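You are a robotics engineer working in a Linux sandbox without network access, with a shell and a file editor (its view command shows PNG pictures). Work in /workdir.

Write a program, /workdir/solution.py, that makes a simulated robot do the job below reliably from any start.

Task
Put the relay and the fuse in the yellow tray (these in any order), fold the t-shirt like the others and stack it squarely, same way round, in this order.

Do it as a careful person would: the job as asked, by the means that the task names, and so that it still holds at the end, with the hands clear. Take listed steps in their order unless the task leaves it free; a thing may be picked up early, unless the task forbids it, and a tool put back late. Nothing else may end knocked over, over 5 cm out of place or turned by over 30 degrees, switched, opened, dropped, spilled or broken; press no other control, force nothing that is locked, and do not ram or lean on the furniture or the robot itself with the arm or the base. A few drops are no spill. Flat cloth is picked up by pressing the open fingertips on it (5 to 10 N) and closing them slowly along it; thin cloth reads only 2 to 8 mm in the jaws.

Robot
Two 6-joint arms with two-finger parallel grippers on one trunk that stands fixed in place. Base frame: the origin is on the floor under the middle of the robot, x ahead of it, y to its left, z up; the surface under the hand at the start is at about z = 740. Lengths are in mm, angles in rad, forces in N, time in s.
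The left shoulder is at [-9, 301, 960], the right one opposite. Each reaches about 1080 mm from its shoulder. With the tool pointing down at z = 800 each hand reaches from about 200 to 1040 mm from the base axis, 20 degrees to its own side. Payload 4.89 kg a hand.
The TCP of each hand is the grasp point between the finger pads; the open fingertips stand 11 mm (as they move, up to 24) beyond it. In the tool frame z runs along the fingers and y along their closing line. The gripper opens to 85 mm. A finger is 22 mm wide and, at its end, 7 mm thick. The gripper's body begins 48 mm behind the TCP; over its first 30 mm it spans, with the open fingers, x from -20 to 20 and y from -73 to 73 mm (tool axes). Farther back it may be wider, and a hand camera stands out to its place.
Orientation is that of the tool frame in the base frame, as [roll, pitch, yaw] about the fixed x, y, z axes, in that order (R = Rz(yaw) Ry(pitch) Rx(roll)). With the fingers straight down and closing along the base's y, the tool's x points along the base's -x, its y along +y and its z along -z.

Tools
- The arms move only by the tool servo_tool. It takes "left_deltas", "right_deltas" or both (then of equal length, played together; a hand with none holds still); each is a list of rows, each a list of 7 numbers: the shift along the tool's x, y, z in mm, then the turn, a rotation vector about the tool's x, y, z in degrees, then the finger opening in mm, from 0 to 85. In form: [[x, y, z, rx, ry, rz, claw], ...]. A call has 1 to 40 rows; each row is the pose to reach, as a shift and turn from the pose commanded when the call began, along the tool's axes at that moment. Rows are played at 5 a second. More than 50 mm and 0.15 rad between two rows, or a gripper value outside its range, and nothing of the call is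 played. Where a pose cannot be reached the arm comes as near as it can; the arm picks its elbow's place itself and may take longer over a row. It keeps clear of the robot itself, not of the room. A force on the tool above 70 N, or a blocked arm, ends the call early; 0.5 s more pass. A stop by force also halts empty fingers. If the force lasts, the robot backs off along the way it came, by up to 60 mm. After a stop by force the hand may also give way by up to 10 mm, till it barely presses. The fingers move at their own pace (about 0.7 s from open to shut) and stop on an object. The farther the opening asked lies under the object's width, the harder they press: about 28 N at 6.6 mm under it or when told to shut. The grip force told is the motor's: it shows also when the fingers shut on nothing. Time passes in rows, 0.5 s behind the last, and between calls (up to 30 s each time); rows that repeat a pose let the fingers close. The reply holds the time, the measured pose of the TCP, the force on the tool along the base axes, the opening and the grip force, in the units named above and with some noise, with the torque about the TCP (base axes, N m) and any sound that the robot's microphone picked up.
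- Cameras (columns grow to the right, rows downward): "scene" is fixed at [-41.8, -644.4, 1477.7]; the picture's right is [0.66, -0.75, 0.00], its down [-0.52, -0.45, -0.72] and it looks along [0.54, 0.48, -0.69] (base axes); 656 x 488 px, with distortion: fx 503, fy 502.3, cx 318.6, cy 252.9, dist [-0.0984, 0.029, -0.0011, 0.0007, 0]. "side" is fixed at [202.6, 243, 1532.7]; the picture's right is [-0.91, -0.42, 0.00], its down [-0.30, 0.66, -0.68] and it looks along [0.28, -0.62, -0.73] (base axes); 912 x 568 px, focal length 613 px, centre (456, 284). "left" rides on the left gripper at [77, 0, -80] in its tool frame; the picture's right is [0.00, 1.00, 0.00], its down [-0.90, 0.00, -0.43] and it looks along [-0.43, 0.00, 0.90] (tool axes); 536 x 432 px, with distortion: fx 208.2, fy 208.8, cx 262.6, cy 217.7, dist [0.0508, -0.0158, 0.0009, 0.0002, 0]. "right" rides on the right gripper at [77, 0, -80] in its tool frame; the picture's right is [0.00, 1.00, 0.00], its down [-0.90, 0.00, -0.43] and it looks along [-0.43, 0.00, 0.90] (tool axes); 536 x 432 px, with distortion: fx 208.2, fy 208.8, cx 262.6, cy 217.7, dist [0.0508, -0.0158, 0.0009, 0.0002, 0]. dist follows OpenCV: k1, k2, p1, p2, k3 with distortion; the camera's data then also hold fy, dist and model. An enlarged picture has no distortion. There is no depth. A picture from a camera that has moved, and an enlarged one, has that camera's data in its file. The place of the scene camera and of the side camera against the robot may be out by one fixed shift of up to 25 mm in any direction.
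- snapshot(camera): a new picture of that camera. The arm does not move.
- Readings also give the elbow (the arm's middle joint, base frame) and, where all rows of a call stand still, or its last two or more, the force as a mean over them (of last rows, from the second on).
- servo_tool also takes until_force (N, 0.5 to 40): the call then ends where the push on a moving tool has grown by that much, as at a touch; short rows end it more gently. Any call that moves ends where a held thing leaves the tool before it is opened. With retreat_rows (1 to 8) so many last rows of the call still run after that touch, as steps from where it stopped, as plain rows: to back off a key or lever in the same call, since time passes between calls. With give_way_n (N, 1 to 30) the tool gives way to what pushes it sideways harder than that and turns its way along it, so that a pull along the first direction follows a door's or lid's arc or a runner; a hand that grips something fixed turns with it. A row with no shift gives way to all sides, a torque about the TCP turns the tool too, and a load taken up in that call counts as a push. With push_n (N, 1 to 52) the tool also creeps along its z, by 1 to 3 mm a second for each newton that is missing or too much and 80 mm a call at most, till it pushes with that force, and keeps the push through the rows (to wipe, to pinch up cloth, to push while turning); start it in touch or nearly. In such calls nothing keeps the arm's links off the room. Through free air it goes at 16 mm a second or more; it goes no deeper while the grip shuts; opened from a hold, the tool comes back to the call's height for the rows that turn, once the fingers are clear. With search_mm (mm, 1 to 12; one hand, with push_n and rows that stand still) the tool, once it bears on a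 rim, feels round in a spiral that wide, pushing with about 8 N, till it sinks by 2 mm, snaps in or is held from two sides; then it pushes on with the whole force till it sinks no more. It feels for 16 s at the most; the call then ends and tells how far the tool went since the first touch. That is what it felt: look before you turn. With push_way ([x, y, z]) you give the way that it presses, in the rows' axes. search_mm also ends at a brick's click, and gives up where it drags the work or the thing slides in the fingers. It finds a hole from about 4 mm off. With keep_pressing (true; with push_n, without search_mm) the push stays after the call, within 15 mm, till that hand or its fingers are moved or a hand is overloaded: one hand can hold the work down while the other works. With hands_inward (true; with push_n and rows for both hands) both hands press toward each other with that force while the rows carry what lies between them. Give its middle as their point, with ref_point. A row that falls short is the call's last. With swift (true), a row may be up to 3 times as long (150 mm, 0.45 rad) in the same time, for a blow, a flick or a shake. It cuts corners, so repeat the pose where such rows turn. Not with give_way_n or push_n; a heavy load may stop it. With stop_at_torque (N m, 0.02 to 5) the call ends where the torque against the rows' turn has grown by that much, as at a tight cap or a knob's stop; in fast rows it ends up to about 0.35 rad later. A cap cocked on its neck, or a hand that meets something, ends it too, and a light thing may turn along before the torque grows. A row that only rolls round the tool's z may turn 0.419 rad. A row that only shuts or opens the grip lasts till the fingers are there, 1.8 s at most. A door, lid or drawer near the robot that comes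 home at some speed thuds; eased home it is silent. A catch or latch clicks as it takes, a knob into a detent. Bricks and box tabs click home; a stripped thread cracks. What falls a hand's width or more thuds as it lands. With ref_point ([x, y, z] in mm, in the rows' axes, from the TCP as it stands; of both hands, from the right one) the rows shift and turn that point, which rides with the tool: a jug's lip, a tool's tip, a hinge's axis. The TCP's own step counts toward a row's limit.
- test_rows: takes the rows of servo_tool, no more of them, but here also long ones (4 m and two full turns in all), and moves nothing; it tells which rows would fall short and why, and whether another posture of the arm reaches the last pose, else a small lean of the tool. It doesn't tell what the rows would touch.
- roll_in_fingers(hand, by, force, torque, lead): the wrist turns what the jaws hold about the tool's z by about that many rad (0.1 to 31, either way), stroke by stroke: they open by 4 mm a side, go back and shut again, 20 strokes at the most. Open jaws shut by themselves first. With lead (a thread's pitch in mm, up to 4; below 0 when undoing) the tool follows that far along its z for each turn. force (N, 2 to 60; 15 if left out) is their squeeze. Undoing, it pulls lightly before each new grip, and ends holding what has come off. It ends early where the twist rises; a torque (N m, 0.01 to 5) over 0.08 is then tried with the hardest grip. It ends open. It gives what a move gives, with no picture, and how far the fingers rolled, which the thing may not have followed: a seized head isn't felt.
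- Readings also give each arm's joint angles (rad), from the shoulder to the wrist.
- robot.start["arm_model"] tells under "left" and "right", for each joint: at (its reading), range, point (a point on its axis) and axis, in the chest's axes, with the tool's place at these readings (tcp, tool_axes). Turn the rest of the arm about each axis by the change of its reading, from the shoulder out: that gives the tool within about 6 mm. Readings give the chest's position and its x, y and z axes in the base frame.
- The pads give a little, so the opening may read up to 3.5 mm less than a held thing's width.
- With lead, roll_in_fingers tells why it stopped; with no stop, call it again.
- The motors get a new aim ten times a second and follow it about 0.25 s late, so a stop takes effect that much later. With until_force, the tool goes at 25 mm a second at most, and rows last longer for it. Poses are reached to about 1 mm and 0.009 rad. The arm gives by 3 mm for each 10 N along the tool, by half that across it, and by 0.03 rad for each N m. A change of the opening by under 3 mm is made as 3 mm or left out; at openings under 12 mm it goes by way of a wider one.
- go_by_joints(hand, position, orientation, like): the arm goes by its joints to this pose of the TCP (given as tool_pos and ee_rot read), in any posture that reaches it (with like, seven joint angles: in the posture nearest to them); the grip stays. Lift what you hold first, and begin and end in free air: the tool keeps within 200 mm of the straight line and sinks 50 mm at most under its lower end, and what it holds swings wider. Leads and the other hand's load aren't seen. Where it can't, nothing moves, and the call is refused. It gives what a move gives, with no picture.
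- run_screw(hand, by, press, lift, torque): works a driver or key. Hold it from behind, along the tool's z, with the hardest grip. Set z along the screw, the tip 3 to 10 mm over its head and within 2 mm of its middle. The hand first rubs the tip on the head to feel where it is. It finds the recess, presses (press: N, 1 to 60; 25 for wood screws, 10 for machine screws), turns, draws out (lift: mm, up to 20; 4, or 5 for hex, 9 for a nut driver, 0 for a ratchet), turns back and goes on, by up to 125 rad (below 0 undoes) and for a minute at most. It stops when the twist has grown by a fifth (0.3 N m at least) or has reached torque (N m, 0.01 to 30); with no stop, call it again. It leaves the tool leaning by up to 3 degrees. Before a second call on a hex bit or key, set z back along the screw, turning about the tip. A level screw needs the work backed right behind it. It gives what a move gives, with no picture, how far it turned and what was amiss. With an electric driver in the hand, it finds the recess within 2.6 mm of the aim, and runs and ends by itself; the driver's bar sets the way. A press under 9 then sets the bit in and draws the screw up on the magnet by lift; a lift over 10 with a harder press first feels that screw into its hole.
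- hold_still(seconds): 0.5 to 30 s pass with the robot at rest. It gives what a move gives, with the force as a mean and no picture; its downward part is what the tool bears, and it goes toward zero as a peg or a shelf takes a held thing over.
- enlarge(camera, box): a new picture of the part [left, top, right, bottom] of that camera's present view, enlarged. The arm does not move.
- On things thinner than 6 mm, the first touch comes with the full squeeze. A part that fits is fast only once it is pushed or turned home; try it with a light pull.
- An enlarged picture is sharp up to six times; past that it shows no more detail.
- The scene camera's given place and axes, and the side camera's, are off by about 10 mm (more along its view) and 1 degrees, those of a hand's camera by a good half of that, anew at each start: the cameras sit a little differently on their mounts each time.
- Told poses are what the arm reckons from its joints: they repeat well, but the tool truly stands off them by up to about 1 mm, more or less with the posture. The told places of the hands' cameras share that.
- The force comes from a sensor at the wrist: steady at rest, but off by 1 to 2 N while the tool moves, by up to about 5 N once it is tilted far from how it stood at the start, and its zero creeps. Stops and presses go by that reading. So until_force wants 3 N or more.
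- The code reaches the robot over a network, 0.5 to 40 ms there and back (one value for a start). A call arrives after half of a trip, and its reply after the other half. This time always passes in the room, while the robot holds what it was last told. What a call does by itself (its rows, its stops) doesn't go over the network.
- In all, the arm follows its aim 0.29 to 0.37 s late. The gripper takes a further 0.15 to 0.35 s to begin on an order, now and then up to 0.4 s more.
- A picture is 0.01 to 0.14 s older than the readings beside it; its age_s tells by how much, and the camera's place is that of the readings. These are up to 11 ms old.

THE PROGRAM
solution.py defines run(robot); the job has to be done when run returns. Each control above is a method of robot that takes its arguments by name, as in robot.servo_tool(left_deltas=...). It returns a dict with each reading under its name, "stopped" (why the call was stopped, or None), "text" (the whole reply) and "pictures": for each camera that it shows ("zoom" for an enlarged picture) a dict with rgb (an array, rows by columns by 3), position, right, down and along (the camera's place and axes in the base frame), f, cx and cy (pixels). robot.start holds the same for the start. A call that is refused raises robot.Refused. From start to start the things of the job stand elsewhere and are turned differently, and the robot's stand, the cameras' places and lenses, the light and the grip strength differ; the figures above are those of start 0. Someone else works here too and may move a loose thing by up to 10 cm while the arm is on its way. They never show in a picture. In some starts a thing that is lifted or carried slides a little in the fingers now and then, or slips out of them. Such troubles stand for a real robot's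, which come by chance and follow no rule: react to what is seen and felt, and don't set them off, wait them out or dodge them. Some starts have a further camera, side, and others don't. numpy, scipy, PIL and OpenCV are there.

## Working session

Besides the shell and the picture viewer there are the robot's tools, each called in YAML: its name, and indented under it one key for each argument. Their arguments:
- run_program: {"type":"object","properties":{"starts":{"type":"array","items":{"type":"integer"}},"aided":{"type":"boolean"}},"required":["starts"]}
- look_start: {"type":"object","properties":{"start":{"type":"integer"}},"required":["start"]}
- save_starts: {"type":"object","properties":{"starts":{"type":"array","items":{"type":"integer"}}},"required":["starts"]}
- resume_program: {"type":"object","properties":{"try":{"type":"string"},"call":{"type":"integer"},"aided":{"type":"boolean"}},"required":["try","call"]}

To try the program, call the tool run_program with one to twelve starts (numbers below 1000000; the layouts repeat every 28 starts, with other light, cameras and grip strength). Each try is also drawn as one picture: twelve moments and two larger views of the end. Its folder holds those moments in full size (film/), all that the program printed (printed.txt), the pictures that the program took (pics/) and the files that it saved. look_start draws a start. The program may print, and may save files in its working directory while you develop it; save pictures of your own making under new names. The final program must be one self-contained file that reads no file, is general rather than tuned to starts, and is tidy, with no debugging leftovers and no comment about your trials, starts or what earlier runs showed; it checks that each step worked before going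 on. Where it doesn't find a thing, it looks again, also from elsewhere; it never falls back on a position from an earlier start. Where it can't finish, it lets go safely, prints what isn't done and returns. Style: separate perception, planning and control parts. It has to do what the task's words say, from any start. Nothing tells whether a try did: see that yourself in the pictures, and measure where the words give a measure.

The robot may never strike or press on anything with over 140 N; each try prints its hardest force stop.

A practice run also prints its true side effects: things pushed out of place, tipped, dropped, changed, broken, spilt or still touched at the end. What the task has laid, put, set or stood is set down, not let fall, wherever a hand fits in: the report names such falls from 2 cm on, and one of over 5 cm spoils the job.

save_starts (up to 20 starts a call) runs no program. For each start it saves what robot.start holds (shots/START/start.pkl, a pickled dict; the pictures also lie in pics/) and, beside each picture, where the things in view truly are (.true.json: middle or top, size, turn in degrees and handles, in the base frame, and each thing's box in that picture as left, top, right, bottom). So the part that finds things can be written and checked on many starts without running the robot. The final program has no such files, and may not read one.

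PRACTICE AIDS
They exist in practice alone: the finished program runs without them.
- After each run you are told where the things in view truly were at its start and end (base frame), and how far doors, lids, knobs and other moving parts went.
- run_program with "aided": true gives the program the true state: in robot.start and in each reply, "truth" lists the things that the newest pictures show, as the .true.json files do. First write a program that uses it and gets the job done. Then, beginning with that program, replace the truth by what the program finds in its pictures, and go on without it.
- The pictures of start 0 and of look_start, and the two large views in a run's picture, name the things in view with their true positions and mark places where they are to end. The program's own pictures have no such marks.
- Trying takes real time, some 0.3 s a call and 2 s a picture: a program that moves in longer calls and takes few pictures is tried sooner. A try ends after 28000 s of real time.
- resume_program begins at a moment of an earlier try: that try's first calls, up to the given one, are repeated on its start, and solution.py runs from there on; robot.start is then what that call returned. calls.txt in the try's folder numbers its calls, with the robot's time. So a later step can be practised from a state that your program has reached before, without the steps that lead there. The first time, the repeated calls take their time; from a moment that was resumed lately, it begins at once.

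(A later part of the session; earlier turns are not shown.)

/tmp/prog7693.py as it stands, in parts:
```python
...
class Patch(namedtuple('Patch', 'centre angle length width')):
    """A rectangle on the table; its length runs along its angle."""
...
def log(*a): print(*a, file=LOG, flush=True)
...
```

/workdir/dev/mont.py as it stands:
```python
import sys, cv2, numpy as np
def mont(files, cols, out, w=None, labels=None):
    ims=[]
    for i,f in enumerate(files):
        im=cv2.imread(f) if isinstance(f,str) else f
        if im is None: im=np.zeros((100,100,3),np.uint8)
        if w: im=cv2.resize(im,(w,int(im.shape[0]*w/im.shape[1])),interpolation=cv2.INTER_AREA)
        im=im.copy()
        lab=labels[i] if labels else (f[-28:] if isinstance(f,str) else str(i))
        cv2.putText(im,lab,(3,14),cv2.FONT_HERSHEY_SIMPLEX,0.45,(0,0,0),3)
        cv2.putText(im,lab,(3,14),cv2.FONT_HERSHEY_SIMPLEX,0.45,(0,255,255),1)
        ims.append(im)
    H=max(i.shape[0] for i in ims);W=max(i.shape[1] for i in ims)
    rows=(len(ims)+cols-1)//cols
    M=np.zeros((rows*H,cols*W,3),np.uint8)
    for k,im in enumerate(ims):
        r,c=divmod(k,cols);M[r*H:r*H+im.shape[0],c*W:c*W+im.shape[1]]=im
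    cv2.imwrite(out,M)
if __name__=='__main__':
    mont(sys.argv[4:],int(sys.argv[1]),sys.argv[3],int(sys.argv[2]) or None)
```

run_program:
  starts: [22,19,26,16,14,18]
  aided: true

```text
start 22: the program ran to its end; ended at 403 s after 252 calls; force stops 0; side effects: ts pile was pushed out of place; picture: runs/018_start22/film.png
truly, at the start (base frame, mm): relay middle [290.0, 170.0, 758.0], turned 12.0 degrees; yellow tray top [540.0, 255.0, 744.0], turned -90.0 degrees; fuse middle [391.0, 82.0, 765.0], turned 89.0 degrees; orange t-shirt middle [590.0, -113.0, 785.0], its own corners (two of the hem, then the upper outer ends) [[593.0, -101.0, 795.0], [503.0, -109.0, 741.0], [570.0, -95.0, 741.0], [570.0, -237.0, 741.0]], the middle of its top edge [579.0, -150.0, 744.0], 13% lying open; yellow tray middle [540.0, 255.0, 755.0], turned -90.0 degrees; wire reel middle [850.0, 285.0, 763.0], turned -90.0 degrees
truly, at the end (base frame, mm): relay middle [577.0, 255.0, 762.0], turned 0.0 degrees; yellow tray top [540.0, 255.0, 744.0], turned -90.0 degrees; fuse middle [506.0, 252.0, 769.0], turned 118.0 degrees; orange t-shirt middle [502.0, -501.0, 794.0], its own corners (two of the hem, then the upper outer ends) [[451.0, -562.0, 781.0], [416.0, -478.0, 790.0], [634.0, -464.0, 790.0], [548.0, -579.0, 780.0]], the middle of its top edge [720.0, -591.0, 781.0], 29% lying open; folded orange t-shirt middle [562.0, -523.0, 769.0], turned -101.0 degrees; folded orange t-shirt middle [574.0, -528.0, 749.0], turned -102.0 degrees
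truly, parts that move: link knob turns from -45 (shut) to 45 (open) degrees: -45 at the start, -45 to -45 on the way, -45 at the end
Starting the shirt over: a move was cut short: stopped in row 4 (right hand): the held thing left the tool; the commanded pose is now the measured one.

start 19: the program ran to its end; ended at 350 s after 235 calls; force stops 0; side effects: ts pile was pushed out of place; ts shirt is still touched; picture: runs/018_start19/film.png
truly, at the start (base frame, mm): relay middle [563.0, 332.0, 758.0], turned 32.0 degrees; yellow tray top [690.0, 305.0, 744.0], turned -90.0 degrees; fuse middle [677.0, 178.0, 765.0], turned -88.0 degrees; orange t-shirt middle [779.0, -174.0, 785.0], its own corners (two of the hem, then the upper outer ends) [[774.0, -163.0, 795.0], [711.0, -228.0, 741.0], [752.0, -173.0, 741.0], [845.0, -281.0, 741.0]], the middle of its top edge [795.0, -209.0, 744.0], 13% lying open; link knob middle [732.0, 680.0, 830.0], turned to -45.0 degrees (shut -45.0, open 45.0); black plug middle [615.0, 543.0, 746.0], turned -90.0 degrees; blue plug middle [575.0, 555.0, 746.0], turned -90.0 degrees; brown plug middle [535.0, 555.0, 746.0], turned -90.0 degrees; green plug middle [495.0, 543.0, 746.0], turned -90.0 degrees; grey plug middle [455.0, 531.0, 746.0], turned -90.0 degrees; yellow tray middle [690.0, 305.0, 755.0], turned -90.0 degrees
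truly, at the end (base frame, mm): relay middle [729.0, 305.0, 762.0], turned 0.0 degrees; yellow tray top [690.0, 305.0, 744.0], turned -90.0 degrees; fuse middle [654.0, 305.0, 769.0], turned -47.0 degrees; orange t-shirt middle [548.0, -34.0, 869.0], its own corners (two of the hem, then the upper outer ends) [[563.0, 72.0, 742.0], [530.0, -186.0, 742.0], [583.0, -245.0, 760.0], [555.0, 55.0, 1151.0]], the middle of its top edge [469.0, 26.0, 900.0], 18% lying open
truly, parts that move: link knob turns from -45 (shut) to 45 (open) degrees: -45 at the start, -45 to -45 on the way, -45 at the end

start 26: the program ran to its end; ended at 159 s after 107 calls; force stops 0; side effects: none; picture: runs/018_start26/film.png
truly, at the start (base frame, mm): relay middle [424.0, 200.0, 758.0], turned -42.0 degrees; yellow tray top [490.0, 305.0, 744.0], turned -90.0 degrees; fuse middle [280.0, 318.0, 765.0], turned 89.0 degrees; orange t-shirt middle [561.0, -129.0, 785.0], its own corners (two of the hem, then the upper outer ends) [[559.0, -118.0, 795.0], [486.0, -171.0, 741.0], [535.0, -124.0, 741.0], [609.0, -246.0, 741.0]], the middle of its top edge [571.0, -167.0, 744.0], 13% lying open; yellow tray middle [490.0, 305.0, 755.0], turned -90.0 degrees; link knob middle [532.0, 680.0, 830.0], turned to -45.0 degrees (shut -45.0, open 45.0); wire reel middle [800.0, 335.0, 763.0], turned -90.0 degrees; black plug middle [415.0, 543.0, 746.0], turned -90.0 degrees; blue plug middle [375.0, 555.0, 746.0], turned -90.0 degrees
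truly, at the end (base frame, mm): relay middle [529.0, 306.0, 762.0], turned -90.0 degrees; yellow tray top [490.0, 305.0, 744.0], turned -90.0 degrees; fuse middle [454.0, 306.0, 769.0], turned 27.0 degrees; orange t-shirt middle [374.0, -130.0, 752.0], its own corners (two of the hem, then the upper outer ends) [[328.0, 168.0, 742.0], [560.0, 36.0, 742.0], [349.0, -438.0, 743.0], [512.0, 29.0, 741.0]], the middle of its top edge [431.0, -339.0, 742.0], 35% lying open; folded orange t-shirt middle [471.0, -576.0, 769.0], turned -82.0 degrees
truly, parts that move: link knob turns from -45 (shut) to 45 (open) degrees: -45 at the start, -45 to -45 on the way, -45 at the end
Starting the shirt over: the arms have no room for a move.
Starting the shirt over: the arms have no room for a move.

start 16: the program ran to its end; ended at 356 s after 237 calls; force stops 0; side effects: ts pile was pushed out of place; picture: runs/018_start16/film.png
truly, at the start (base frame, mm): relay middle [523.0, 38.0, 758.0], turned 123.0 degrees; yellow tray top [690.0, 205.0, 744.0], turned -90.0 degrees; fuse middle [539.0, 212.0, 765.0], turned 28.0 degrees; orange t-shirt middle [716.0, -181.0, 785.0], its own corners (two of the hem, then the upper outer ends) [[719.0, -169.0, 795.0], [630.0, -186.0, 741.0], [695.0, -165.0, 741.0], [709.0, -306.0, 741.0]], the middle of its top edge [709.0, -219.0, 744.0], 13% lying open; yellow tray middle [690.0, 205.0, 755.0], turned -90.0 degrees; black plug middle [615.0, 443.0, 746.0], turned -90.0 degrees; link knob middle [732.0, 580.0, 830.0], turned to -45.0 degrees (shut -45.0, open 45.0); blue plug middle [575.0, 455.0, 746.0], turned -90.0 degrees; brown plug middle [535.0, 455.0, 746.0], turned -90.0 degrees; green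 plug middle [495.0, 443.0, 746.0], turned -90.0 degrees; wire reel middle [1000.0, 235.0, 763.0], turned -90.0 degrees; grey plug middle [455.0, 431.0, 746.0], turned -90.0 degrees; folded orange t-shirt middle [644.0, -676.0, 769.0], turned -83.0 degrees
truly, at the end (base frame, mm): relay middle [724.0, 205.0, 762.0], turned -180.0 degrees; yellow tray top [690.0, 205.0, 744.0], turned -90.0 degrees; fuse middle [646.0, 196.0, 769.0], turned 36.0 degrees; orange t-shirt middle [576.0, -218.0, 747.0], its own corners (two of the hem, then the upper outer ends) [[678.0, 134.0, 770.0], [427.0, 83.0, 756.0], [576.0, -428.0, 752.0], [877.0, -348.0, 741.0]], the middle of its top edge [568.0, -513.0, 743.0], 70% lying open
truly, parts that move: link knob turns from -45 (shut) to 45 (open) degrees: -45 at the start, -45 to -45 on the way, -45 at the end
Starting the shirt over: a move was cut short: stopped in row 4 (right hand): the held thing left the tool; the commanded pose is now the measured one.

start 14: the program ran to its end; ended at 384 s after 257 calls; force stops 0; side effects: ts pile was pushed out of place; picture: runs/018_start14/film.png
truly, at the start (base frame, mm): relay middle [697.0, 131.0, 758.0], turned 111.0 degrees; yellow tray top [556.0, 292.0, 744.0], turned -61.0 degrees; fuse middle [632.0, -24.0, 765.0], turned -115.0 degrees; orange t-shirt middle [833.0, -137.0, 785.0], its own corners (two of the hem, then the upper outer ends) [[829.0, -126.0, 795.0], [767.0, -193.0, 741.0], [807.0, -137.0, 741.0], [902.0, -242.0, 741.0]], the middle of its top edge [850.0, -172.0, 744.0], 13% lying open; yellow tray middle [556.0, 292.0, 755.0], turned -61.0 degrees; black plug middle [665.0, 493.0, 746.0], turned -90.0 degrees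; blue plug middle [625.0, 505.0, 746.0], turned -90.0 degrees; brown plug middle [585.0, 505.0, 746.0], turned -90.0 degrees; green plug middle [545.0, 493.0, 746.0], turned -90.0 degrees; grey plug middle [505.0, 481.0, 746.0], turned -90.0 degrees; folded orange t-shirt middle [659.0, -561.0, 769.0], turned -90.0 degrees; folded orange t-shirt middle [676.0, -558.0, 749.0], turned -93.0 degrees
truly, at the end (base frame, mm): relay middle [591.0, 312.0, 762.0], turned -151.0 degrees; yellow tray top [556.0, 292.0, 744.0], turned -61.0 degrees; fuse middle [523.0, 279.0, 769.0], turned -59.0 degrees; orange t-shirt middle [674.0, 3.0, 750.0], its own corners (two of the hem, then the upper outer ends) [[864.0, -61.0, 742.0], [498.0, -61.0, 742.0], [464.0, -58.0, 741.0], [894.0, -74.0, 744.0]], the middle of its top edge [703.0, -193.0, 742.0], 47% lying open; folded orange t-shirt middle [738.0, -590.0, 769.0], turned -144.0 degrees; folded orange t-shirt middle [736.0, -598.0, 749.0], turned -144.0 degrees
truly, parts that move: link knob turns from -45 (shut) to 45 (open) degrees: -45 at the start, -45 to -45 on the way, -45 at the end

start 18: the program ran to its end; ended at 357 s after 213 calls; force stops 0; side effects: none; picture: runs/018_start18/film.png
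truly, at the start (base frame, mm): relay middle [377.0, 116.0, 758.0], turned 152.0 degrees; yellow tray top [590.0, 205.0, 744.0], turned -90.0 degrees; fuse middle [448.0, 91.0, 765.0], turned 22.0 degrees; orange t-shirt middle [687.0, -250.0, 785.0], its own corners (two of the hem, then the upper outer ends) [[684.0, -238.0, 795.0], [610.0, -290.0, 741.0], [660.0, -244.0, 741.0], [732.0, -367.0, 741.0]], the middle of its top edge [696.0, -287.0, 744.0], 13% lying open; yellow tray middle [590.0, 205.0, 755.0], turned -90.0 degrees; link knob middle [632.0, 580.0, 830.0], turned to -45.0 degrees (shut -45.0, open 45.0); black plug middle [515.0, 443.0, 746.0], turned -90.0 degrees; blue plug middle [475.0, 455.0, 746.0], turned -90.0 degrees; wire reel middle [900.0, 235.0, 763.0], turned -90.0 degrees; brown plug middle [435.0, 455.0, 746.0], turned -90.0 degrees
truly, at the end (base frame, mm): relay middle [630.0, 205.0, 762.0], turned 180.0 degrees; yellow tray top [590.0, 205.0, 744.0], turned -90.0 degrees; fuse middle [546.0, 206.0, 769.0], turned 47.0 degrees; orange t-shirt middle [558.0, -690.0, 791.0], its own corners (two of the hem, then the upper outer ends) [[700.0, -670.0, 781.0], [682.0, -736.0, 786.0], [601.0, -641.0, 789.0], [606.0, -759.0, 780.0]], the middle of its top edge [738.0, -694.0, 781.0], 28% lying open; folded orange t-shirt middle [571.0, -688.0, 769.0], turned -92.0 degrees; folded orange t-shirt middle [580.0, -692.0, 749.0], turned -93.0 degrees
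truly, parts that move: link knob turns from -45 (shut) to 45 (open) degrees: -45 at the start, -45 to -45 on the way, -45 at the end
Starting the shirt over: a move was cut short: stopped in row 4 (right hand): the held thing left the tool; the commanded pose is now the measured one.
```

```bash
cd /workdir; cat > dev/lg.sh <<'EOF'
#!/bin/bash
r=$1; shift
for s in "$@"; do echo "== $s"; grep -v '^      ~\|\] down\|^mat\|^tray\|^pile P\|^Trace\|^  File\|^    [a-z~^]\|^     *[~^]\|^$\|pile truth' /workdir/runs/${r}_start$s/log.txt | sed 's/np.float64//g; s/Patch(centre=//g; s/, length=[0-9.]*, width=[0-9.]*)//g; s/\(\.[0-9]\)[0-9]\{3,\}/\1/g; s/ real=/ r/; s/angle=//; s/  */ /g' | cut -c1-${W:-150}; done
EOF
dev/lg.sh 018 18
```

```text
== 18
layout 18 {'attempts': 2}
 stop 16 stopped in row 7 (left hand): the force on the tool changed by as much as was asked; the commanded pose now lies on the row's line, as far al
 stop 30 stopped in row 8 (left hand): the force on the tool changed by as much as was asked; the commanded pose now lies on the row's line, as far al
[#34 t=39.9 r110] parts done |
home array([ 573.4, -693.4]), (-3.5)
[#41 t=45.7 r137] push [13 6] -> ([ 568.7, -783.3]), (-3.5) |
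[#45 t=54.5 r166] pile ([ 570.8, -783.4]), (-2.2) |
[#52 t=68.3 r712] hung | L 485 -348 1550 -39 55 -71 F-3,2,-1 g5.2
[#55 t=71.4 r865] end | L 485 -18 1100 -39 0 -25 F-1,-1,-2 g5.2
[#59 t=78.1 r1128] shut | L 485 -18 1100 -39 0 -25 F-2,-1,-1 g5.2 R 322 -228 764 61 -5 -9 F2,-0,6 g6.0
 stop 61 stopped in row 4 (right hand): the held thing left the tool; the commanded pose is now the measured one
[#62 t=81.7 r1340] TROUBLE a move was cut short: stopped in row 4 (right hand): the held thing left the tool; the commanded pose is now the measured o
~~~~~~~~~~~~^^
<run_path>.Trouble: a move was cut short: stopped in row 4 (right hand): the held thing left the tool; the commanded pose is now the measured one
[#74 t=107.9 r1557] hung | L 485 -348 1550 -47 55 -71 F-3,3,-1 g5.2
[#77 t=111.0 r1602] end | L 485 -18 1100 -47 0 -25 F-1,-1,-2 g4.7
[#80 t=112.6 r1627] end | L 485 52 1035 -47 0 -25 F-1,-0,-2 g4.7
[#84 t=120.2 r1738] shut | L 485 52 1035 -47 0 -25 F-1,-0,-1 g4.7 R 453 -118 763 85 0 0 F1,1,5 g5.2
[#88 t=125.7 r1843] hung | R 560 -23 1550 85 39 20 F-0,-2,-2 g4.7
[#91 t=128.4 r1888] end | R 560 -353 1180 85 0 25 F-1,1,-0 g4.7
[#94 t=135.0 r1981] shut | L 681 -16 767 -122 -0 -0 F-1,0,1 g3.6 R 560 -353 1180 85 0 25 F0,1,-1 g4.7
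[#97 t=140.9 r2067] stretched | L 890 105 1255 -95 37 -10 F-2,-1,0 g3.1 R 890 -545 1255 85 23 -6 F0,0,-2 g4.7
[#99 t=144.2 r2110] draped | L 360 105 775 -95 0 0 F0,-0,1 g3.1 R 360 -545 775 85 -7 7 F1,1,1 g4.7
[#103 t=149.0 r2136] collar 0.53 ([ 445.7, -557.2]), (111.0) |
 face False 0.0 [445.6, -557.1, 111.0]
[#104 t=149.0 r2137] side 571 |
[#108 t=156.2 r2190] shut | L 352 105 765 -69 0 -0 F1,0,2 g3.1 R 574 -422 767 -69 0 -0 F0,1,3 g3.6
[#112 t=160.5 r2237] side hung | L 873 106 1334 -92 45 -10 F-2,-0,2 g3.1 R 876 -466 1336 -92 35 -8 F-0,-1,-2 g3.1
[#114 t=164.0 r2270] side laid | L 315 103 776 -92 0 0 F0,-0,-0 g3.1 R 323 -476 774 -92 -19 17 F0,1,1 g3.1
[#118 t=168.8 r2294] collar 0.72 ([ 463.9, -560.4]), (82.8) |
 face True 0.0 [463.9, -560.4, 82.8]
[#119 t=168.8 r2295] flat? [661.5 675. 685.5] [ 192.5 -239. 222.5 -230. ] |
[#119 t=168.8 r2295] side 591 |
[#123 t=178.7 r2363] shut | L 712 85 765 -97 -0 -0 F1,-1,3 g3.9 R 641 -502 765 -97 -0 -0 F0,0,4 g6.8
[#127 t=183.1 r2425] side hung | L 290 103 1341 -90 0 0 F0,-1,-1 g3.9 R 290 -488 1341 -90 0 0 F1,0,-1 g3.6
[#129 t=186.6 r2464] side laid | L 825 103 776 -90 0 0 F-1,-1,-0 g3.9 R 825 -488 776 -90 0 0 F-1,0,0 g3.6
[#133 t=191.2 r2486] collar 0.71 ([ 650.1, -578.1]), (94.2) |
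 face True 0.0 [650.1, -578.1, 94.2]
[#134 t=191.2 r2487] flat? [691.5 685.5 682.5] [ 234.5 -212. 224. -225.5] |
[#134 t=191.2 r2487] tuck 33 0 {'right': ([ 410. , -230.1, 762.5, 4. , 0. , 0. , 44. ]), 'left': ([ 805.9, -200.9, 765.1, -7.9, 21.8, -3. , 44. ])} |
[#138 t=198.7 r2536] shut | L 803 -223 768 -8 22 -3 F0,1,4 g6.0 R 412 -252 765 4 0 0 F-0,2,3 g6.8
[#142 t=201.9 r2604] tuck hung | L 798 -238 1088 -12 37 -25 F-3,0,-0 g5.7 R 411 -247 1095 -0 0 0 F1,3,-0 g3.9
[#144 t=205.0 r2696] tuck laid | L 812 106 779 -12 0 -20 F-1,-1,1 g6.0 R 411 106 779 -0 0 -20 F0,-1,0 g3.9
[#147 t=214.3 r2724] tucked 0.64 ([ 625.1, -250.1]), (90.3) [360. 361.5 358.5] |
[#149 t=217.0 r2730] push [19 8] -> ([ 559.9, -663.2]), (12.5) |
[#153 t=226.8 r2743] pile ([ 551.5, -662.3]), (16.3) |
[#153 t=226.8 r2744] push [17 3] -> ([ 566.2, -704.8]), (21.8) |
[#157 t=236.2 r2756] pile ([ 566.9, -695.5]), (24.1) |
[#157 t=236.2 r2757] push [ 3 12] -> ([ 593.6, -527.5]), (-42.1) |
[#161 t=249.0 r2775] pile ([ 596.9, -520.5]), (-40.2) |
[#161 t=249.0 r2776] push [2 6] -> ([ 652.9, -590.2]), (-62.1) |
[#165 t=259.5 r2789] pile ([ 654.6, -592.6]), (-57.6) |
[#165 t=259.5 r2790] push [0 8] -> ([ 618.3, -479.5]), (-86.7) |
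[#169 t=271.2 r2805] pile ([ 602.1, -479.3]), (-79.6) |
[#169 t=271.2 r2806] push [19 3] -> ([ 645.9, -469.1]), (-74.1) |
[#173 t=280.6 r2822] pile ([ 648.9, -467.1]), (-74.1) |
[#173 t=280.6 r2824] strain 18 |
[#175 t=284.2 r2829] tucked 0.64 ([ 630.6, -250.1]), (91.0) [361.5 361.5 357. ] |
[#175 t=284.2 r2829] stack 35 {'right': ([ 488.9, -160.7, 762.5, -89. , 0. , -0. , 44. ]), 'left': ([484.5, 84.8, 762.5, -89. , 0. , -0. , 44. ])} |
[#179 t=292.6 r2892] shut | L 506 85 769 -89 0 -0 F-1,-0,3 g6.5 R 511 -160 766 -89 0 -0 F-1,0,4 g6.5
[#183 t=297.5 r2964] stack hung | L 510 -326 1341 -74 31 -37 F-2,-2,-1 g4.7 R 588 -576 1349 -74 0 0 F-1,2,-0 g6.0
[#185 t=302.0 r3033] stack laid | L 473 -350 827 -74 24 -0 F-1,-0,1 g4.7 R 538 -590 826 -74 29 8 F0,-1,-1 g6.0
[#191 t=307.1 r3061] stacked [-15.8 -7.2 2. 9.6] |
[#193 t=309.5 r3065] push [14 7] -> ([ 672.4, -563.5]), (-74.3) |
[#197 t=319.1 r3105] pile ([ 662.8, -561. ]), (-75.5) |
[#197 t=319.1 r3105] push [27 1] -> ([ 677.1, -556.6]), (-69.9) |
[#201 t=327.5 r3128] pile ([ 677.3, -556.4]), (-70.9) |
[#201 t=327.5 r3128] push [25 12] -> ([ 572.9, -690.8]), (-4.6) |
[#205 t=339.7 r3216] pile ([ 582.2, -694. ]), (-11.0) |
[#205 t=339.7 r3217] push [17 4] -> ([ 574.5, -753.5]), (-3.7) |
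[#209 t=348.3 r3254] pile ([ 574.1, -749.8]), (-3.4) |
[#209 t=348.3 r3254] push [15 4] -> ([ 577.7, -689.9]), (-3.4) |
[#213 t=356.5 r3298] pile ([ 576.9, -688.9]), (-2.0) |
[#213 t=356.5 r3298] done |
```

View /workdir/runs/018_start18/film.png

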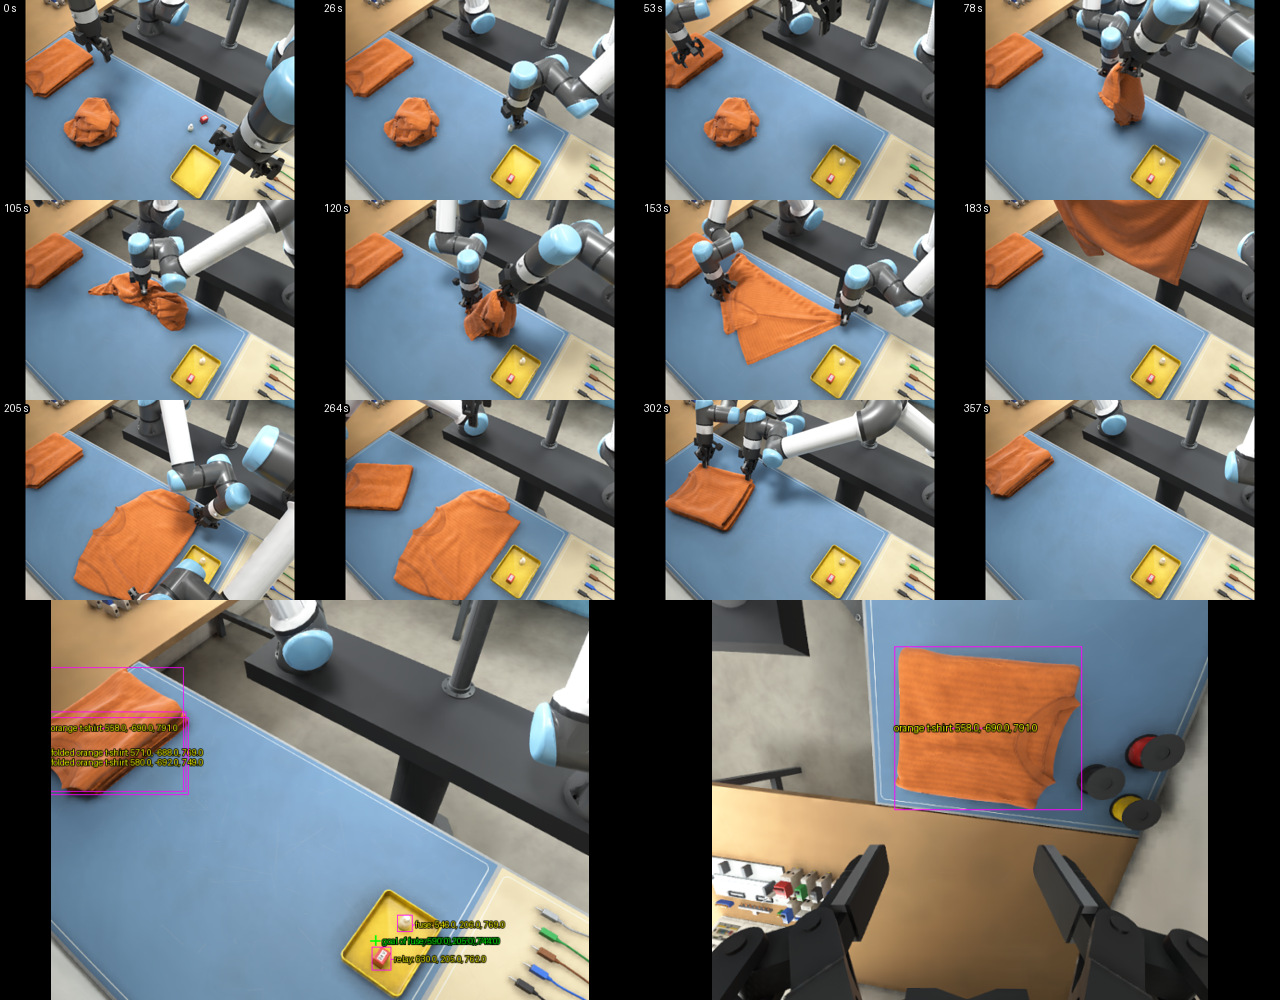

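```bash
cd /workdir && W=125 dev/lg.sh 018 22 26 | grep -v 'stop [0-9]* stopped in row . (.* hand): the force on\|shut |\|\] pile\|~~~\|run_path'; ls runs/018_start22/n*.jpg | wc -l; python3 dev/mont.py 5 400 view/a.jpg runs/018_start18/n*.jpg
```

```text
== 22
layout 22 {'attempts': 2, 'again': [{}]}
[#34 t=44.1 r125] parts done |
home array([ 510.4, -570.4]), (0.8)
[#41 t=49.6 r141] push [13 11] -> ([ 511.7, -735.6]), (0.7) |
[#52 t=72.4 r739] hung | L 510 -301 1550 -36 51 -59 F1,0,-2 g4.8
[#55 t=75.6 r905] end | L 510 29 1100 -36 0 -25 F1,0,-0 g4.8
 stop 60 stopped in row 4 (right hand): the held thing left the tool; the commanded pose is now the measured one
[#61 t=85.3 r1417] TROUBLE a move was cut short: stopped in row 4 (right hand): the held thing left the tool; the commanded p
[#73 t=110.5 r1639] hung | L 560 -302 1550 -41 62 -65 F1,0,-2 g4.8
[#76 t=113.6 r1681] end | L 560 28 1100 -41 0 -25 F1,0,-0 g4.8
[#83 t=125.6 r1872] hung | R 560 48 1550 65 42 26 F-1,-1,-4 g3.6
[#86 t=128.3 r1915] end | R 560 -282 1180 65 0 25 F-1,0,-2 g3.6
[#92 t=140.4 r2095] stretched | L 840 154 1255 -63 25 -6 F0,-1,0 g7.1 R 840 -496 1255 65 14 -3 F-0,0,-2 g3.6
[#94 t=143.8 r2141] draped | L 310 154 775 -63 0 0 F1,0,1 g7.1 R 310 -496 775 65 -17 19 F-0,-0,1 g3.6
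[#98 t=148.4 r2166] collar 0.69 ([ 526.3, -470.2]), (119.1) |
 face False 0.0 [526.2, -470.1, 119.1]
[#99 t=148.4 r2167] side 568 |
[#107 t=161.4 r2291] side hung | L 860 154 1335 -97 39 -6 F-1,-1,0 g7.1 R 862 -414 1337 -97 32 -5 F-0,1,-2 g4.1
[#109 t=165.0 r2328] side laid | L 301 152 776 -97 -2 1 F1,-0,1 g6.9 R 310 -423 773 -97 -25 16 F-1,0,2 g4.1
[#113 t=169.7 r2355] collar 0.56 ([ 301.9, -467.5]), (79.9) |
 face True 0.0 [301.8, -467.4, 79.9]
[#114 t=169.7 r2356] side 568 |
[#121 t=181.2 r2483] side hung | L 280 152 1341 -118 0 0 F1,-1,0 g4.1 R 280 -416 1341 62 0 0 F-0,1,-1 g3.6
[#123 t=184.8 r2523] side laid | L 825 152 776 -118 0 0 F-1,-1,1 g4.1 R 825 -416 776 62 0 0 F-1,0,1 g3.6
[#127 t=190.0 r2552] collar 0.52 ([ 486.8, -288.1]), (-2.2) |
 face True 0.0 [486.8, -288.1, -2.2]
[#128 t=190.0 r2554] tip |
[#133 t=200.3 r2636] hung | R 560 48 1550 88 42 26 F-1,-1,-4 g6.4
[#136 t=203.0 r2674] end | R 560 -282 1180 88 0 25 F-1,-1,-1 g6.0
[#143 t=216.8 r2812] stretched | L 840 154 1255 -80 25 -6 F-0,-2,-1 g4.8 R 840 -496 1255 88 14 -3 F-1,2,-1 g5.2
[#145 t=220.2 r2848] draped | L 310 154 775 -80 0 0 F2,-1,1 g4.8 R 310 -496 775 88 -17 19 F2,-0,12 g4.8
[#149 t=225.9 r2889] collar 0.69 ([522.1, 96.4]), (-124.1) |
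 face True 0.0 [522.1, 96.4, -124.1]
[#150 t=225.9 r2891] tip |
[#156 t=237.5 r2982] hung | R 560 48 1550 124 42 26 F-1,-1,-4 g3.6
[#159 t=240.2 r3013] end | R 560 -282 1180 124 0 25 F-2,-0,-2 g3.6
[#166 t=254.1 r3147] stretched | L 840 154 1255 -88 25 -6 F-0,-2,0 g5.2 R 840 -496 1255 95 14 -3 F-1,1,-1 g3.6
[#168 t=257.4 r3186] draped | L 310 154 775 -88 0 0 F1,-1,1 g4.8 R 310 -496 775 95 -17 19 F1,-0,8 g3.6
[#172 t=267.3 r3265] collar 0.71 ([ 501.8, -494.2]), (118.9) |
 face False 0.005 [501.7, -494.2, 118.9]
[#173 t=267.3 r3266] side 575 |
[#180 t=278.5 r3396] side hung | L 864 154 1335 -91 41 -7 F-0,-0,1 g3.6 R 867 -421 1337 -91 34 -6 F-1,0,-2 g3.6
[#182 t=282.2 r3452] side laid | L 310 152 776 -91 0 0 F2,-0,2 g3.2 R 319 -430 773 -91 -23 15 F-1,-1,2 g3.2
[#186 t=287.0 r3483] collar 0.68 ([ 454.3, -518.5]), (83.6) |
 face True 0.0 [454.2, -518.4, 83.6]
[#187 t=287.0 r3484] flat? [669. 678. 685.5] [ 185. -233. 215. -221.] |
[#187 t=287.0 r3485] tuck 36 0 {'right': ([ 333.2, -144.3, 762.5, -4.7, 0. , -0. , 44. ]), 'left': ([ 706.4, -175.2, 762.5, -
[#195 t=297.7 r3592] tuck hung | L 700 -194 1094 0 13 -9 F1,0,0 g3.2 R 331 -198 1095 0 0 0 F-0,0,-2 g3.6
[#197 t=300.9 r3632] tuck laid | L 705 155 779 0 0 -20 F1,-0,0 g3.2 R 331 155 779 0 0 -20 F-1,-1,-0 g3.6
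[#200 t=306.9 r3657] tucked 0.48 ([ 510.2, -215.2]), (83.1) [346.5 363. 387. ] |
[#202 t=310.4 r3663] push [11 15] -> ([ 562. , -516.8]), (-26.0) |
[#206 t=321.8 r3680] push [ 7 10] -> ([ 667.6, -422.9]), (-63.2) |
[#210 t=333.2 r3697] push [4 3] -> ([ 651.3, -409.1]), (-70.8) |
[#214 t=343.3 r3712] strain 5 |
[#216 t=347.0 r3717] tucked 0.49 ([ 511.5, -216.8]), (83.0) [348. 364.5 388.5] |
[#216 t=347.0 r3717] stack 33 {'right': ([ 383.8, -108.4, 762.5, -97. , -0. , -0. , 44. ]), 'left': ([412. , 121.9, 762.5, -9
[#224 t=361.2 r3880] stack hung | L 507 -305 1342 -69 29 -33 F1,0,-0 g4.8 R 602 -533 1349 -69 0 0 F-1,1,-1 g7.6
[#226 t=365.6 r3944] stack laid | L 473 -336 827 -69 18 11 F1,0,1 g4.8 R 553 -552 826 -69 28 11 F-0,-0,-1 g7.1
[#232 t=370.7 r3987] stacked [-16.7 5.8 -0.6 67.7] |
[#232 t=370.7 r3987] stack 33 {'right': ([ 553.3, -552.3, 801.5, -68.7, 0. , -0. , 44. ]), 'left': ([ 468.9, -336.1, 801.5, -
[#240 t=382.8 r4120] stack hung | L 507 -305 1342 -69 29 -33 F1,-1,-0 g3.2 R 602 -533 1349 -69 0 0 F-1,0,-1 g3.2
[#242 t=387.1 r4179] stack laid | L 473 -336 827 -69 18 11 F1,-1,1 g3.2 R 553 -552 826 -69 28 11 F-1,0,-2 g3.2
[#248 t=392.2 r4208] stacked [-13.9 10.5 55.7 5.8] |
[#250 t=393.3 r4211] push [25 11] -> ([ 538.8, -515.8]), (-6.5) |
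ABORT
== 26
layout 26 {'attempts': 2, 'gap': 30}
[#36 t=43.3 r130] parts done |
home array([ 483.2, -572.7]), (4.3)
[#43 t=49.4 r155] push [13 8] -> ([ 492.1, -692.3]), (4.2) |
[#54 t=74.3 r905] hung | L 540 -247 1550 -38 51 -51 F2,0,-3 g6.0
[#57 t=78.0 r1072] end | L 540 83 1100 -38 0 -25 F-0,-1,-1 g5.2
[#60 t=79.5 r1145] end | L 540 153 1035 -38 0 -25 F0,-0,-2 g5.2
[#67 t=92.7 r1576] hung | R 540 78 1550 111 41 29 F0,-1,3 g6.8
[#70 t=95.3 r1622] end | R 540 -252 1180 111 0 25 F-0,1,2 g6.0
[#76 t=107.8 r1842] stretched | L 795 202 1255 -95 16 -3 F-1,-2,-2 g6.8 R 795 -448 1255 95 6 -1 F-0,2,-0 g6.0
[#78 t=110.9 r1913] draped | L 310 202 775 -95 -8 2 F1,-1,0 g6.4 R 310 -448 775 95 -22 17 F2,2,7 g5.6
[#82 t=116.0 r1985] collar 0.55 ([ 442.9, -354.1]), (144.8) |
 face True 0.0 [442.9, -354.1, 144.8]
[#83 t=116.0 r1986] side 403 |
[#83 t=116.0 r1986] tip |
WHY [('left', (12.0), [303.0, -471.0, 767.0, -124.0, 0.0, -5.0, 0.0], 'low', (68.0), 'wall', (435.0)), ('right', (103.0), [51
WHY [('left', (8.0), [421.0, -359.0, 1275.0, -124.0, 17.0, -25.0, 0.0], 'low', (68.0), 'wall', (329.0)), ('right', (112.0), [
[#87 t=125.4 r2054] TROUBLE the arms have no room for a move | L 303 -471 767 -124 -1 -2 F-2,3,5 g4.4
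[#93 t=134.2 r2108] collar 0.57 ([ 443.6, -357.3]), (145.9) |
 face True 0.0 [443.6, -357.2, 145.9]
[#94 t=134.2 r2109] side 404 |
[#94 t=134.2 r2109] tip |
WHY [('left', (12.0), [310.0, -480.0, 768.0, -126.0, -2.0, -9.0, 0.0], 'low', (68.0), 'wall', (421.0)), ('right', (103.0), [5
WHY [('left', (8.0), [310.0, -480.0, 855.0, -126.0, 0.0, -9.0, 0.0], 'low', (68.0), 'wall', (329.0)), ('right', (112.0), [516
[#98 t=142.8 r2160] TROUBLE the arms have no room for a move | L 310 -480 768 -126 -4 -5 F-2,2,4 g4.0
SHIRT the shirt is not folded and stacked
[#101 t=148.9 r2199] push [15 8] -> ([ 482.4, -573.2]), (5.7) |
[#107 t=158.7 r2223] done |
21
```

View /workdir/view/a.jpg

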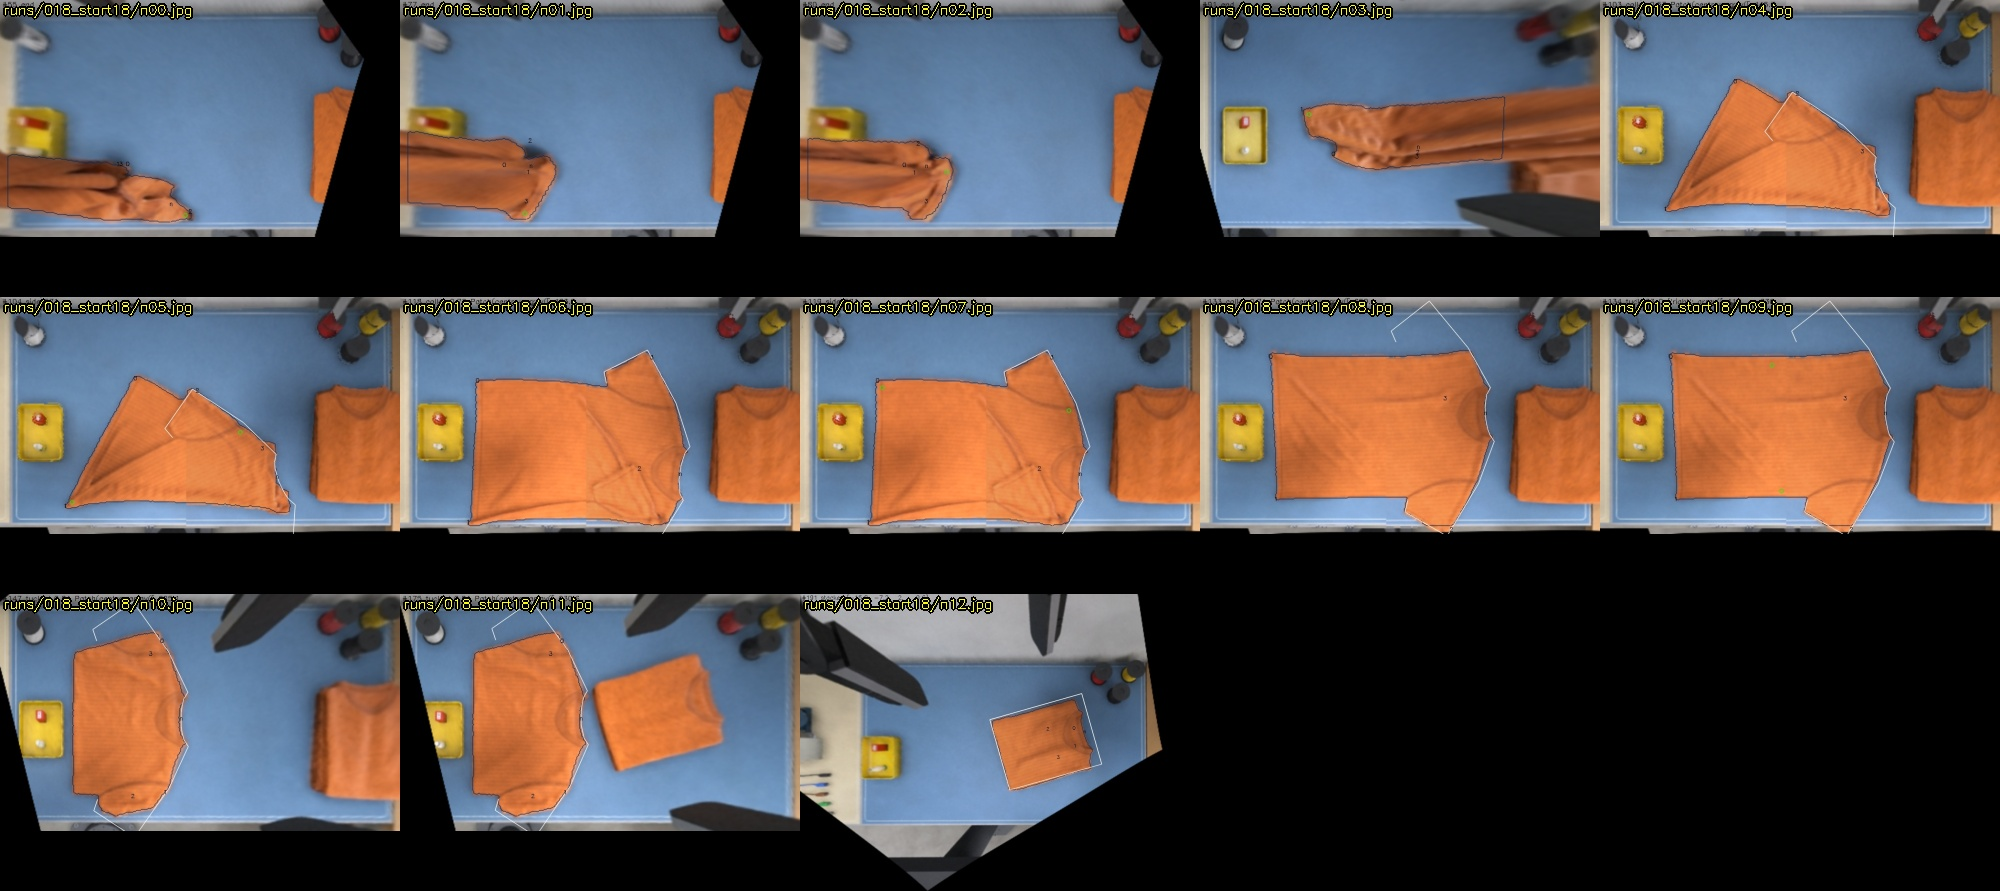

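```bash
cd /workdir && W=125 dev/lg.sh 018 19 16 14 | grep -v 'stop [0-9]* stopped in row . (.* hand): the force on\|shut |\|\] pile\|~~~\|run_path\|side hung\|side laid\|stretched\|\] end \|^ face\|\] hung'; python3 dev/mont.py 6 335 view/a.jpg runs/018_start22/n{03,04,05,06,07,08,09,11,13,14,15,16,17,18,19,20}.jpg runs/018_start26/n0[2-3].jpg
```

```text
== 19
layout 19 {'attempts': 2, 'tilt': 45}
[#34 t=42.9 r122] parts done |
home array([ 679.7, -499.4]), (-0.4)
[#41 t=48.4 r138] push [13 12] -> ([ 677.2, -679.7]), (-0.4) |
[#77 t=108.5 r1849] draped | L 460 205 775 -89 0 0 F1,-0,1 g4.8 R 460 -445 775 69 0 0 F1,0,2 g5.2
[#81 t=113.4 r1894] collar 0.65 ([ 672.6, -397.8]), (125.3) |
[#82 t=113.4 r1895] side 547 |
[#97 t=133.9 r2157] collar 0.53 ([ 705.4, -463.3]), (99.1) |
[#98 t=133.9 r2158] side 560 |
[#115 t=165.3 r2481] collar 0.59 ([ 671.5, -451.3]), (99.5) |
[#116 t=165.3 r2482] side 545 |
[#130 t=186.4 r2653] collar 0.61 ([ 682.7, -447.5]), (99.7) |
[#131 t=186.4 r2654] tip |
[#159 t=231.4 r3095] draped | L 460 205 775 -95 0 0 F0,0,1 g4.4 R 460 -445 775 94 0 0 F1,1,2 g3.6
[#163 t=236.2 r3125] collar 0.44 ([443.9, 1. ]), (13.8) |
[#163 t=236.2 r3125] tip |
[#190 t=280.9 r3628] draped | L 460 205 775 -95 0 0 F1,-0,1 g3.6 R 460 -445 775 74 0 0 F1,1,1 g4.8
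[#194 t=285.9 r3658] collar 0.70 ([768.9, 19.2]), (-144.9) |
[#195 t=285.9 r3658] tip |
[#212 t=315.1 r3930] draped | L 460 205 775 -77 0 0 F0,-1,0 g4.4 R 460 -445 775 95 0 0 F1,1,2 g3.1
[#216 t=319.9 r3962] collar 0.47 ([516.6, 205.4]), (-115.1) |
[#216 t=319.9 r3962] tip |
ABORT
== 16
layout 16 {'attempts': 2, 'again': [{}]}
[#34 t=37.9 r113] parts done |
home array([ 655.5, -674.6]), (6.0)
[#41 t=43.3 r130] push [13 8] -> ([ 668.9, -793.6]), (5.8) |
 stop 63 stopped in row 4 (right hand): the held thing left the tool; the commanded pose is now the measured one
[#64 t=83.7 r1491] TROUBLE a move was cut short: stopped in row 4 (right hand): the held thing left the tool; the commanded p
[#99 t=143.4 r2246] draped | L 460 105 775 -75 0 0 F0,-3,2 g4.8 R 460 -545 775 92 0 0 F1,3,0 g2.9
[#103 t=148.1 r2278] collar 0.48 ([418.4, -42.6]), (-1.2) |
[#103 t=148.1 r2278] tip |
[#131 t=192.4 r2706] draped | L 460 105 775 -77 0 0 F2,-1,5 g6.4 R 460 -545 775 58 0 0 F1,1,0 g3.8
[#135 t=198.0 r2748] collar 0.51 ([834.3, -88.8]), (-149.4) |
[#136 t=198.0 r2749] tip |
[#152 t=226.1 r3025] draped | L 460 105 775 -95 0 0 F0,-1,0 g2.9 R 460 -545 775 95 0 0 F3,1,5 g7.0
[#156 t=232.9 r3072] collar 0.51 ([ 661.1, -559. ]), (125.0) |
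[#157 t=232.9 r3073] side 564 |
[#171 t=253.6 r3243] collar 0.55 ([ 735.8, -492.6]), (109.9) |
[#172 t=253.6 r3244] flat? [532.5 628.5 591. ] [ 189.5 -210.5 143. -191. ] |
[#172 t=253.6 r3244] side 443 |
[#172 t=253.6 r3244] tip |
[#199 t=296.8 r3702] draped | L 460 105 775 -95 0 0 F1,-1,0 g2.9 R 460 -545 775 69 0 0 F1,1,-0 g4.8
[#203 t=301.5 r3732] collar 0.55 ([712.6, 73.8]), (-124.3) |
[#204 t=301.5 r3733] tip |
[#220 t=330.6 r4066] draped | L 460 105 775 -81 0 0 F1,-1,2 g3.8 R 460 -545 775 78 0 0 F3,1,5 g5.8
[#224 t=336.1 r4111] collar 0.78 ([ 694.6, -523.2]), (119.9) |
[#225 t=336.1 r4112] side 578 |
ABORT
== 14
layout 14 {'attempts': 2}
[#34 t=40.9 r108] parts done |
home array([ 665.7, -555. ]), (-0.8)
[#41 t=46.9 r135] push [13 11] -> ([ 663.5, -719.5]), (-0.8) |
[#77 t=107.7 r1753] draped | L 510 163 775 -72 0 0 F1,0,1 g4.0 R 510 -487 775 72 0 0 F1,0,0 g3.6
[#81 t=112.1 r1789] collar 0.68 ([ 876.2, -369.8]), (132.8) |
[#82 t=112.1 r1790] side 566 |
[#97 t=133.7 r2071] collar 0.58 ([ 704.7, -463.1]), (83.8) |
[#98 t=133.7 r2072] flat? [588. 630. 645.] [ 207.5 -144.5 194. -135.5] |
[#98 t=133.7 r2072] side 554 |
[#112 t=156.0 r2261] collar 0.63 ([ 701.2, -456.5]), (83.4) |
[#113 t=156.0 r2262] flat? [594. 636. 645.] [ 218. -141.5 225.5 -135.5] |
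[#113 t=156.0 r2262] side 556 |
[#127 t=177.2 r2456] collar 0.63 ([ 700.5, -455.5]), (83.0) |
[#128 t=177.2 r2457] flat? [595.5 634.5 655.5] [ 212. -140. 240.5 -132.5] |
[#128 t=177.2 r2457] tip |
[#157 t=225.0 r2895] draped | L 510 163 775 -95 0 0 F0,1,-0 g3.2 R 510 -487 775 -10 0 0 F1,0,1 g3.6
[#161 t=229.6 r2926] collar 0.48 ([507.7, -20. ]), (9.1) |
[#161 t=229.6 r2926] tip |
[#188 t=273.2 r3401] draped | L 510 163 775 -83 0 0 F0,0,0 g3.2 R 510 -487 775 95 0 0 F3,1,6 g4.8
[#192 t=278.7 r3441] collar 0.45 ([ 490.3, -273.6]), (-2.6) |
[#192 t=278.7 r3441] tip |
[#220 t=323.5 r3912] draped | L 510 163 775 -95 0 0 F1,-2,0 g2.4 R 510 -487 775 82 0 0 F1,2,3 g4.4
[#224 t=328.6 r3942] collar 0.51 ([ 841.5, -447.6]), (143.6) |
[#225 t=328.6 r3943] side 535 |
[#239 t=348.3 r4124] collar 0.61 ([ 706. , -477.5]), (94.6) |
[#240 t=348.3 r4125] flat? [651. 633. 619.5] [ 228.5 -185. 212. -231.5] |
[#240 t=348.3 r4125] tuck 33 0 {'right': ([ 477.5, -129.3, 762.5, 4.1, 0. , 0. , 44. ]), 'left': ([ 836.5, -103.3, 764.4, 4.1
[#248 t=360.3 r4226] tuck hung | L 830 -181 1089 0 35 -20 F0,-0,-1 g3.6 R 479 -189 1095 0 0 0 F0,1,-1 g3.6
[#250 t=363.3 r4261] tuck laid | L 844 164 779 0 0 -20 F1,-2,0 g3.6 R 479 164 779 0 0 -20 F1,-0,-0 g3.6
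[#253 t=371.4 r4284] tucked 0.50 ([ 709.6, -200.4]), (93.1) [390. 375. 376.5] |
[#255 t=373.8 r4288] push [ 3 10] -> ([ 735. , -587.3]), (-54.7) |
ABORT
```

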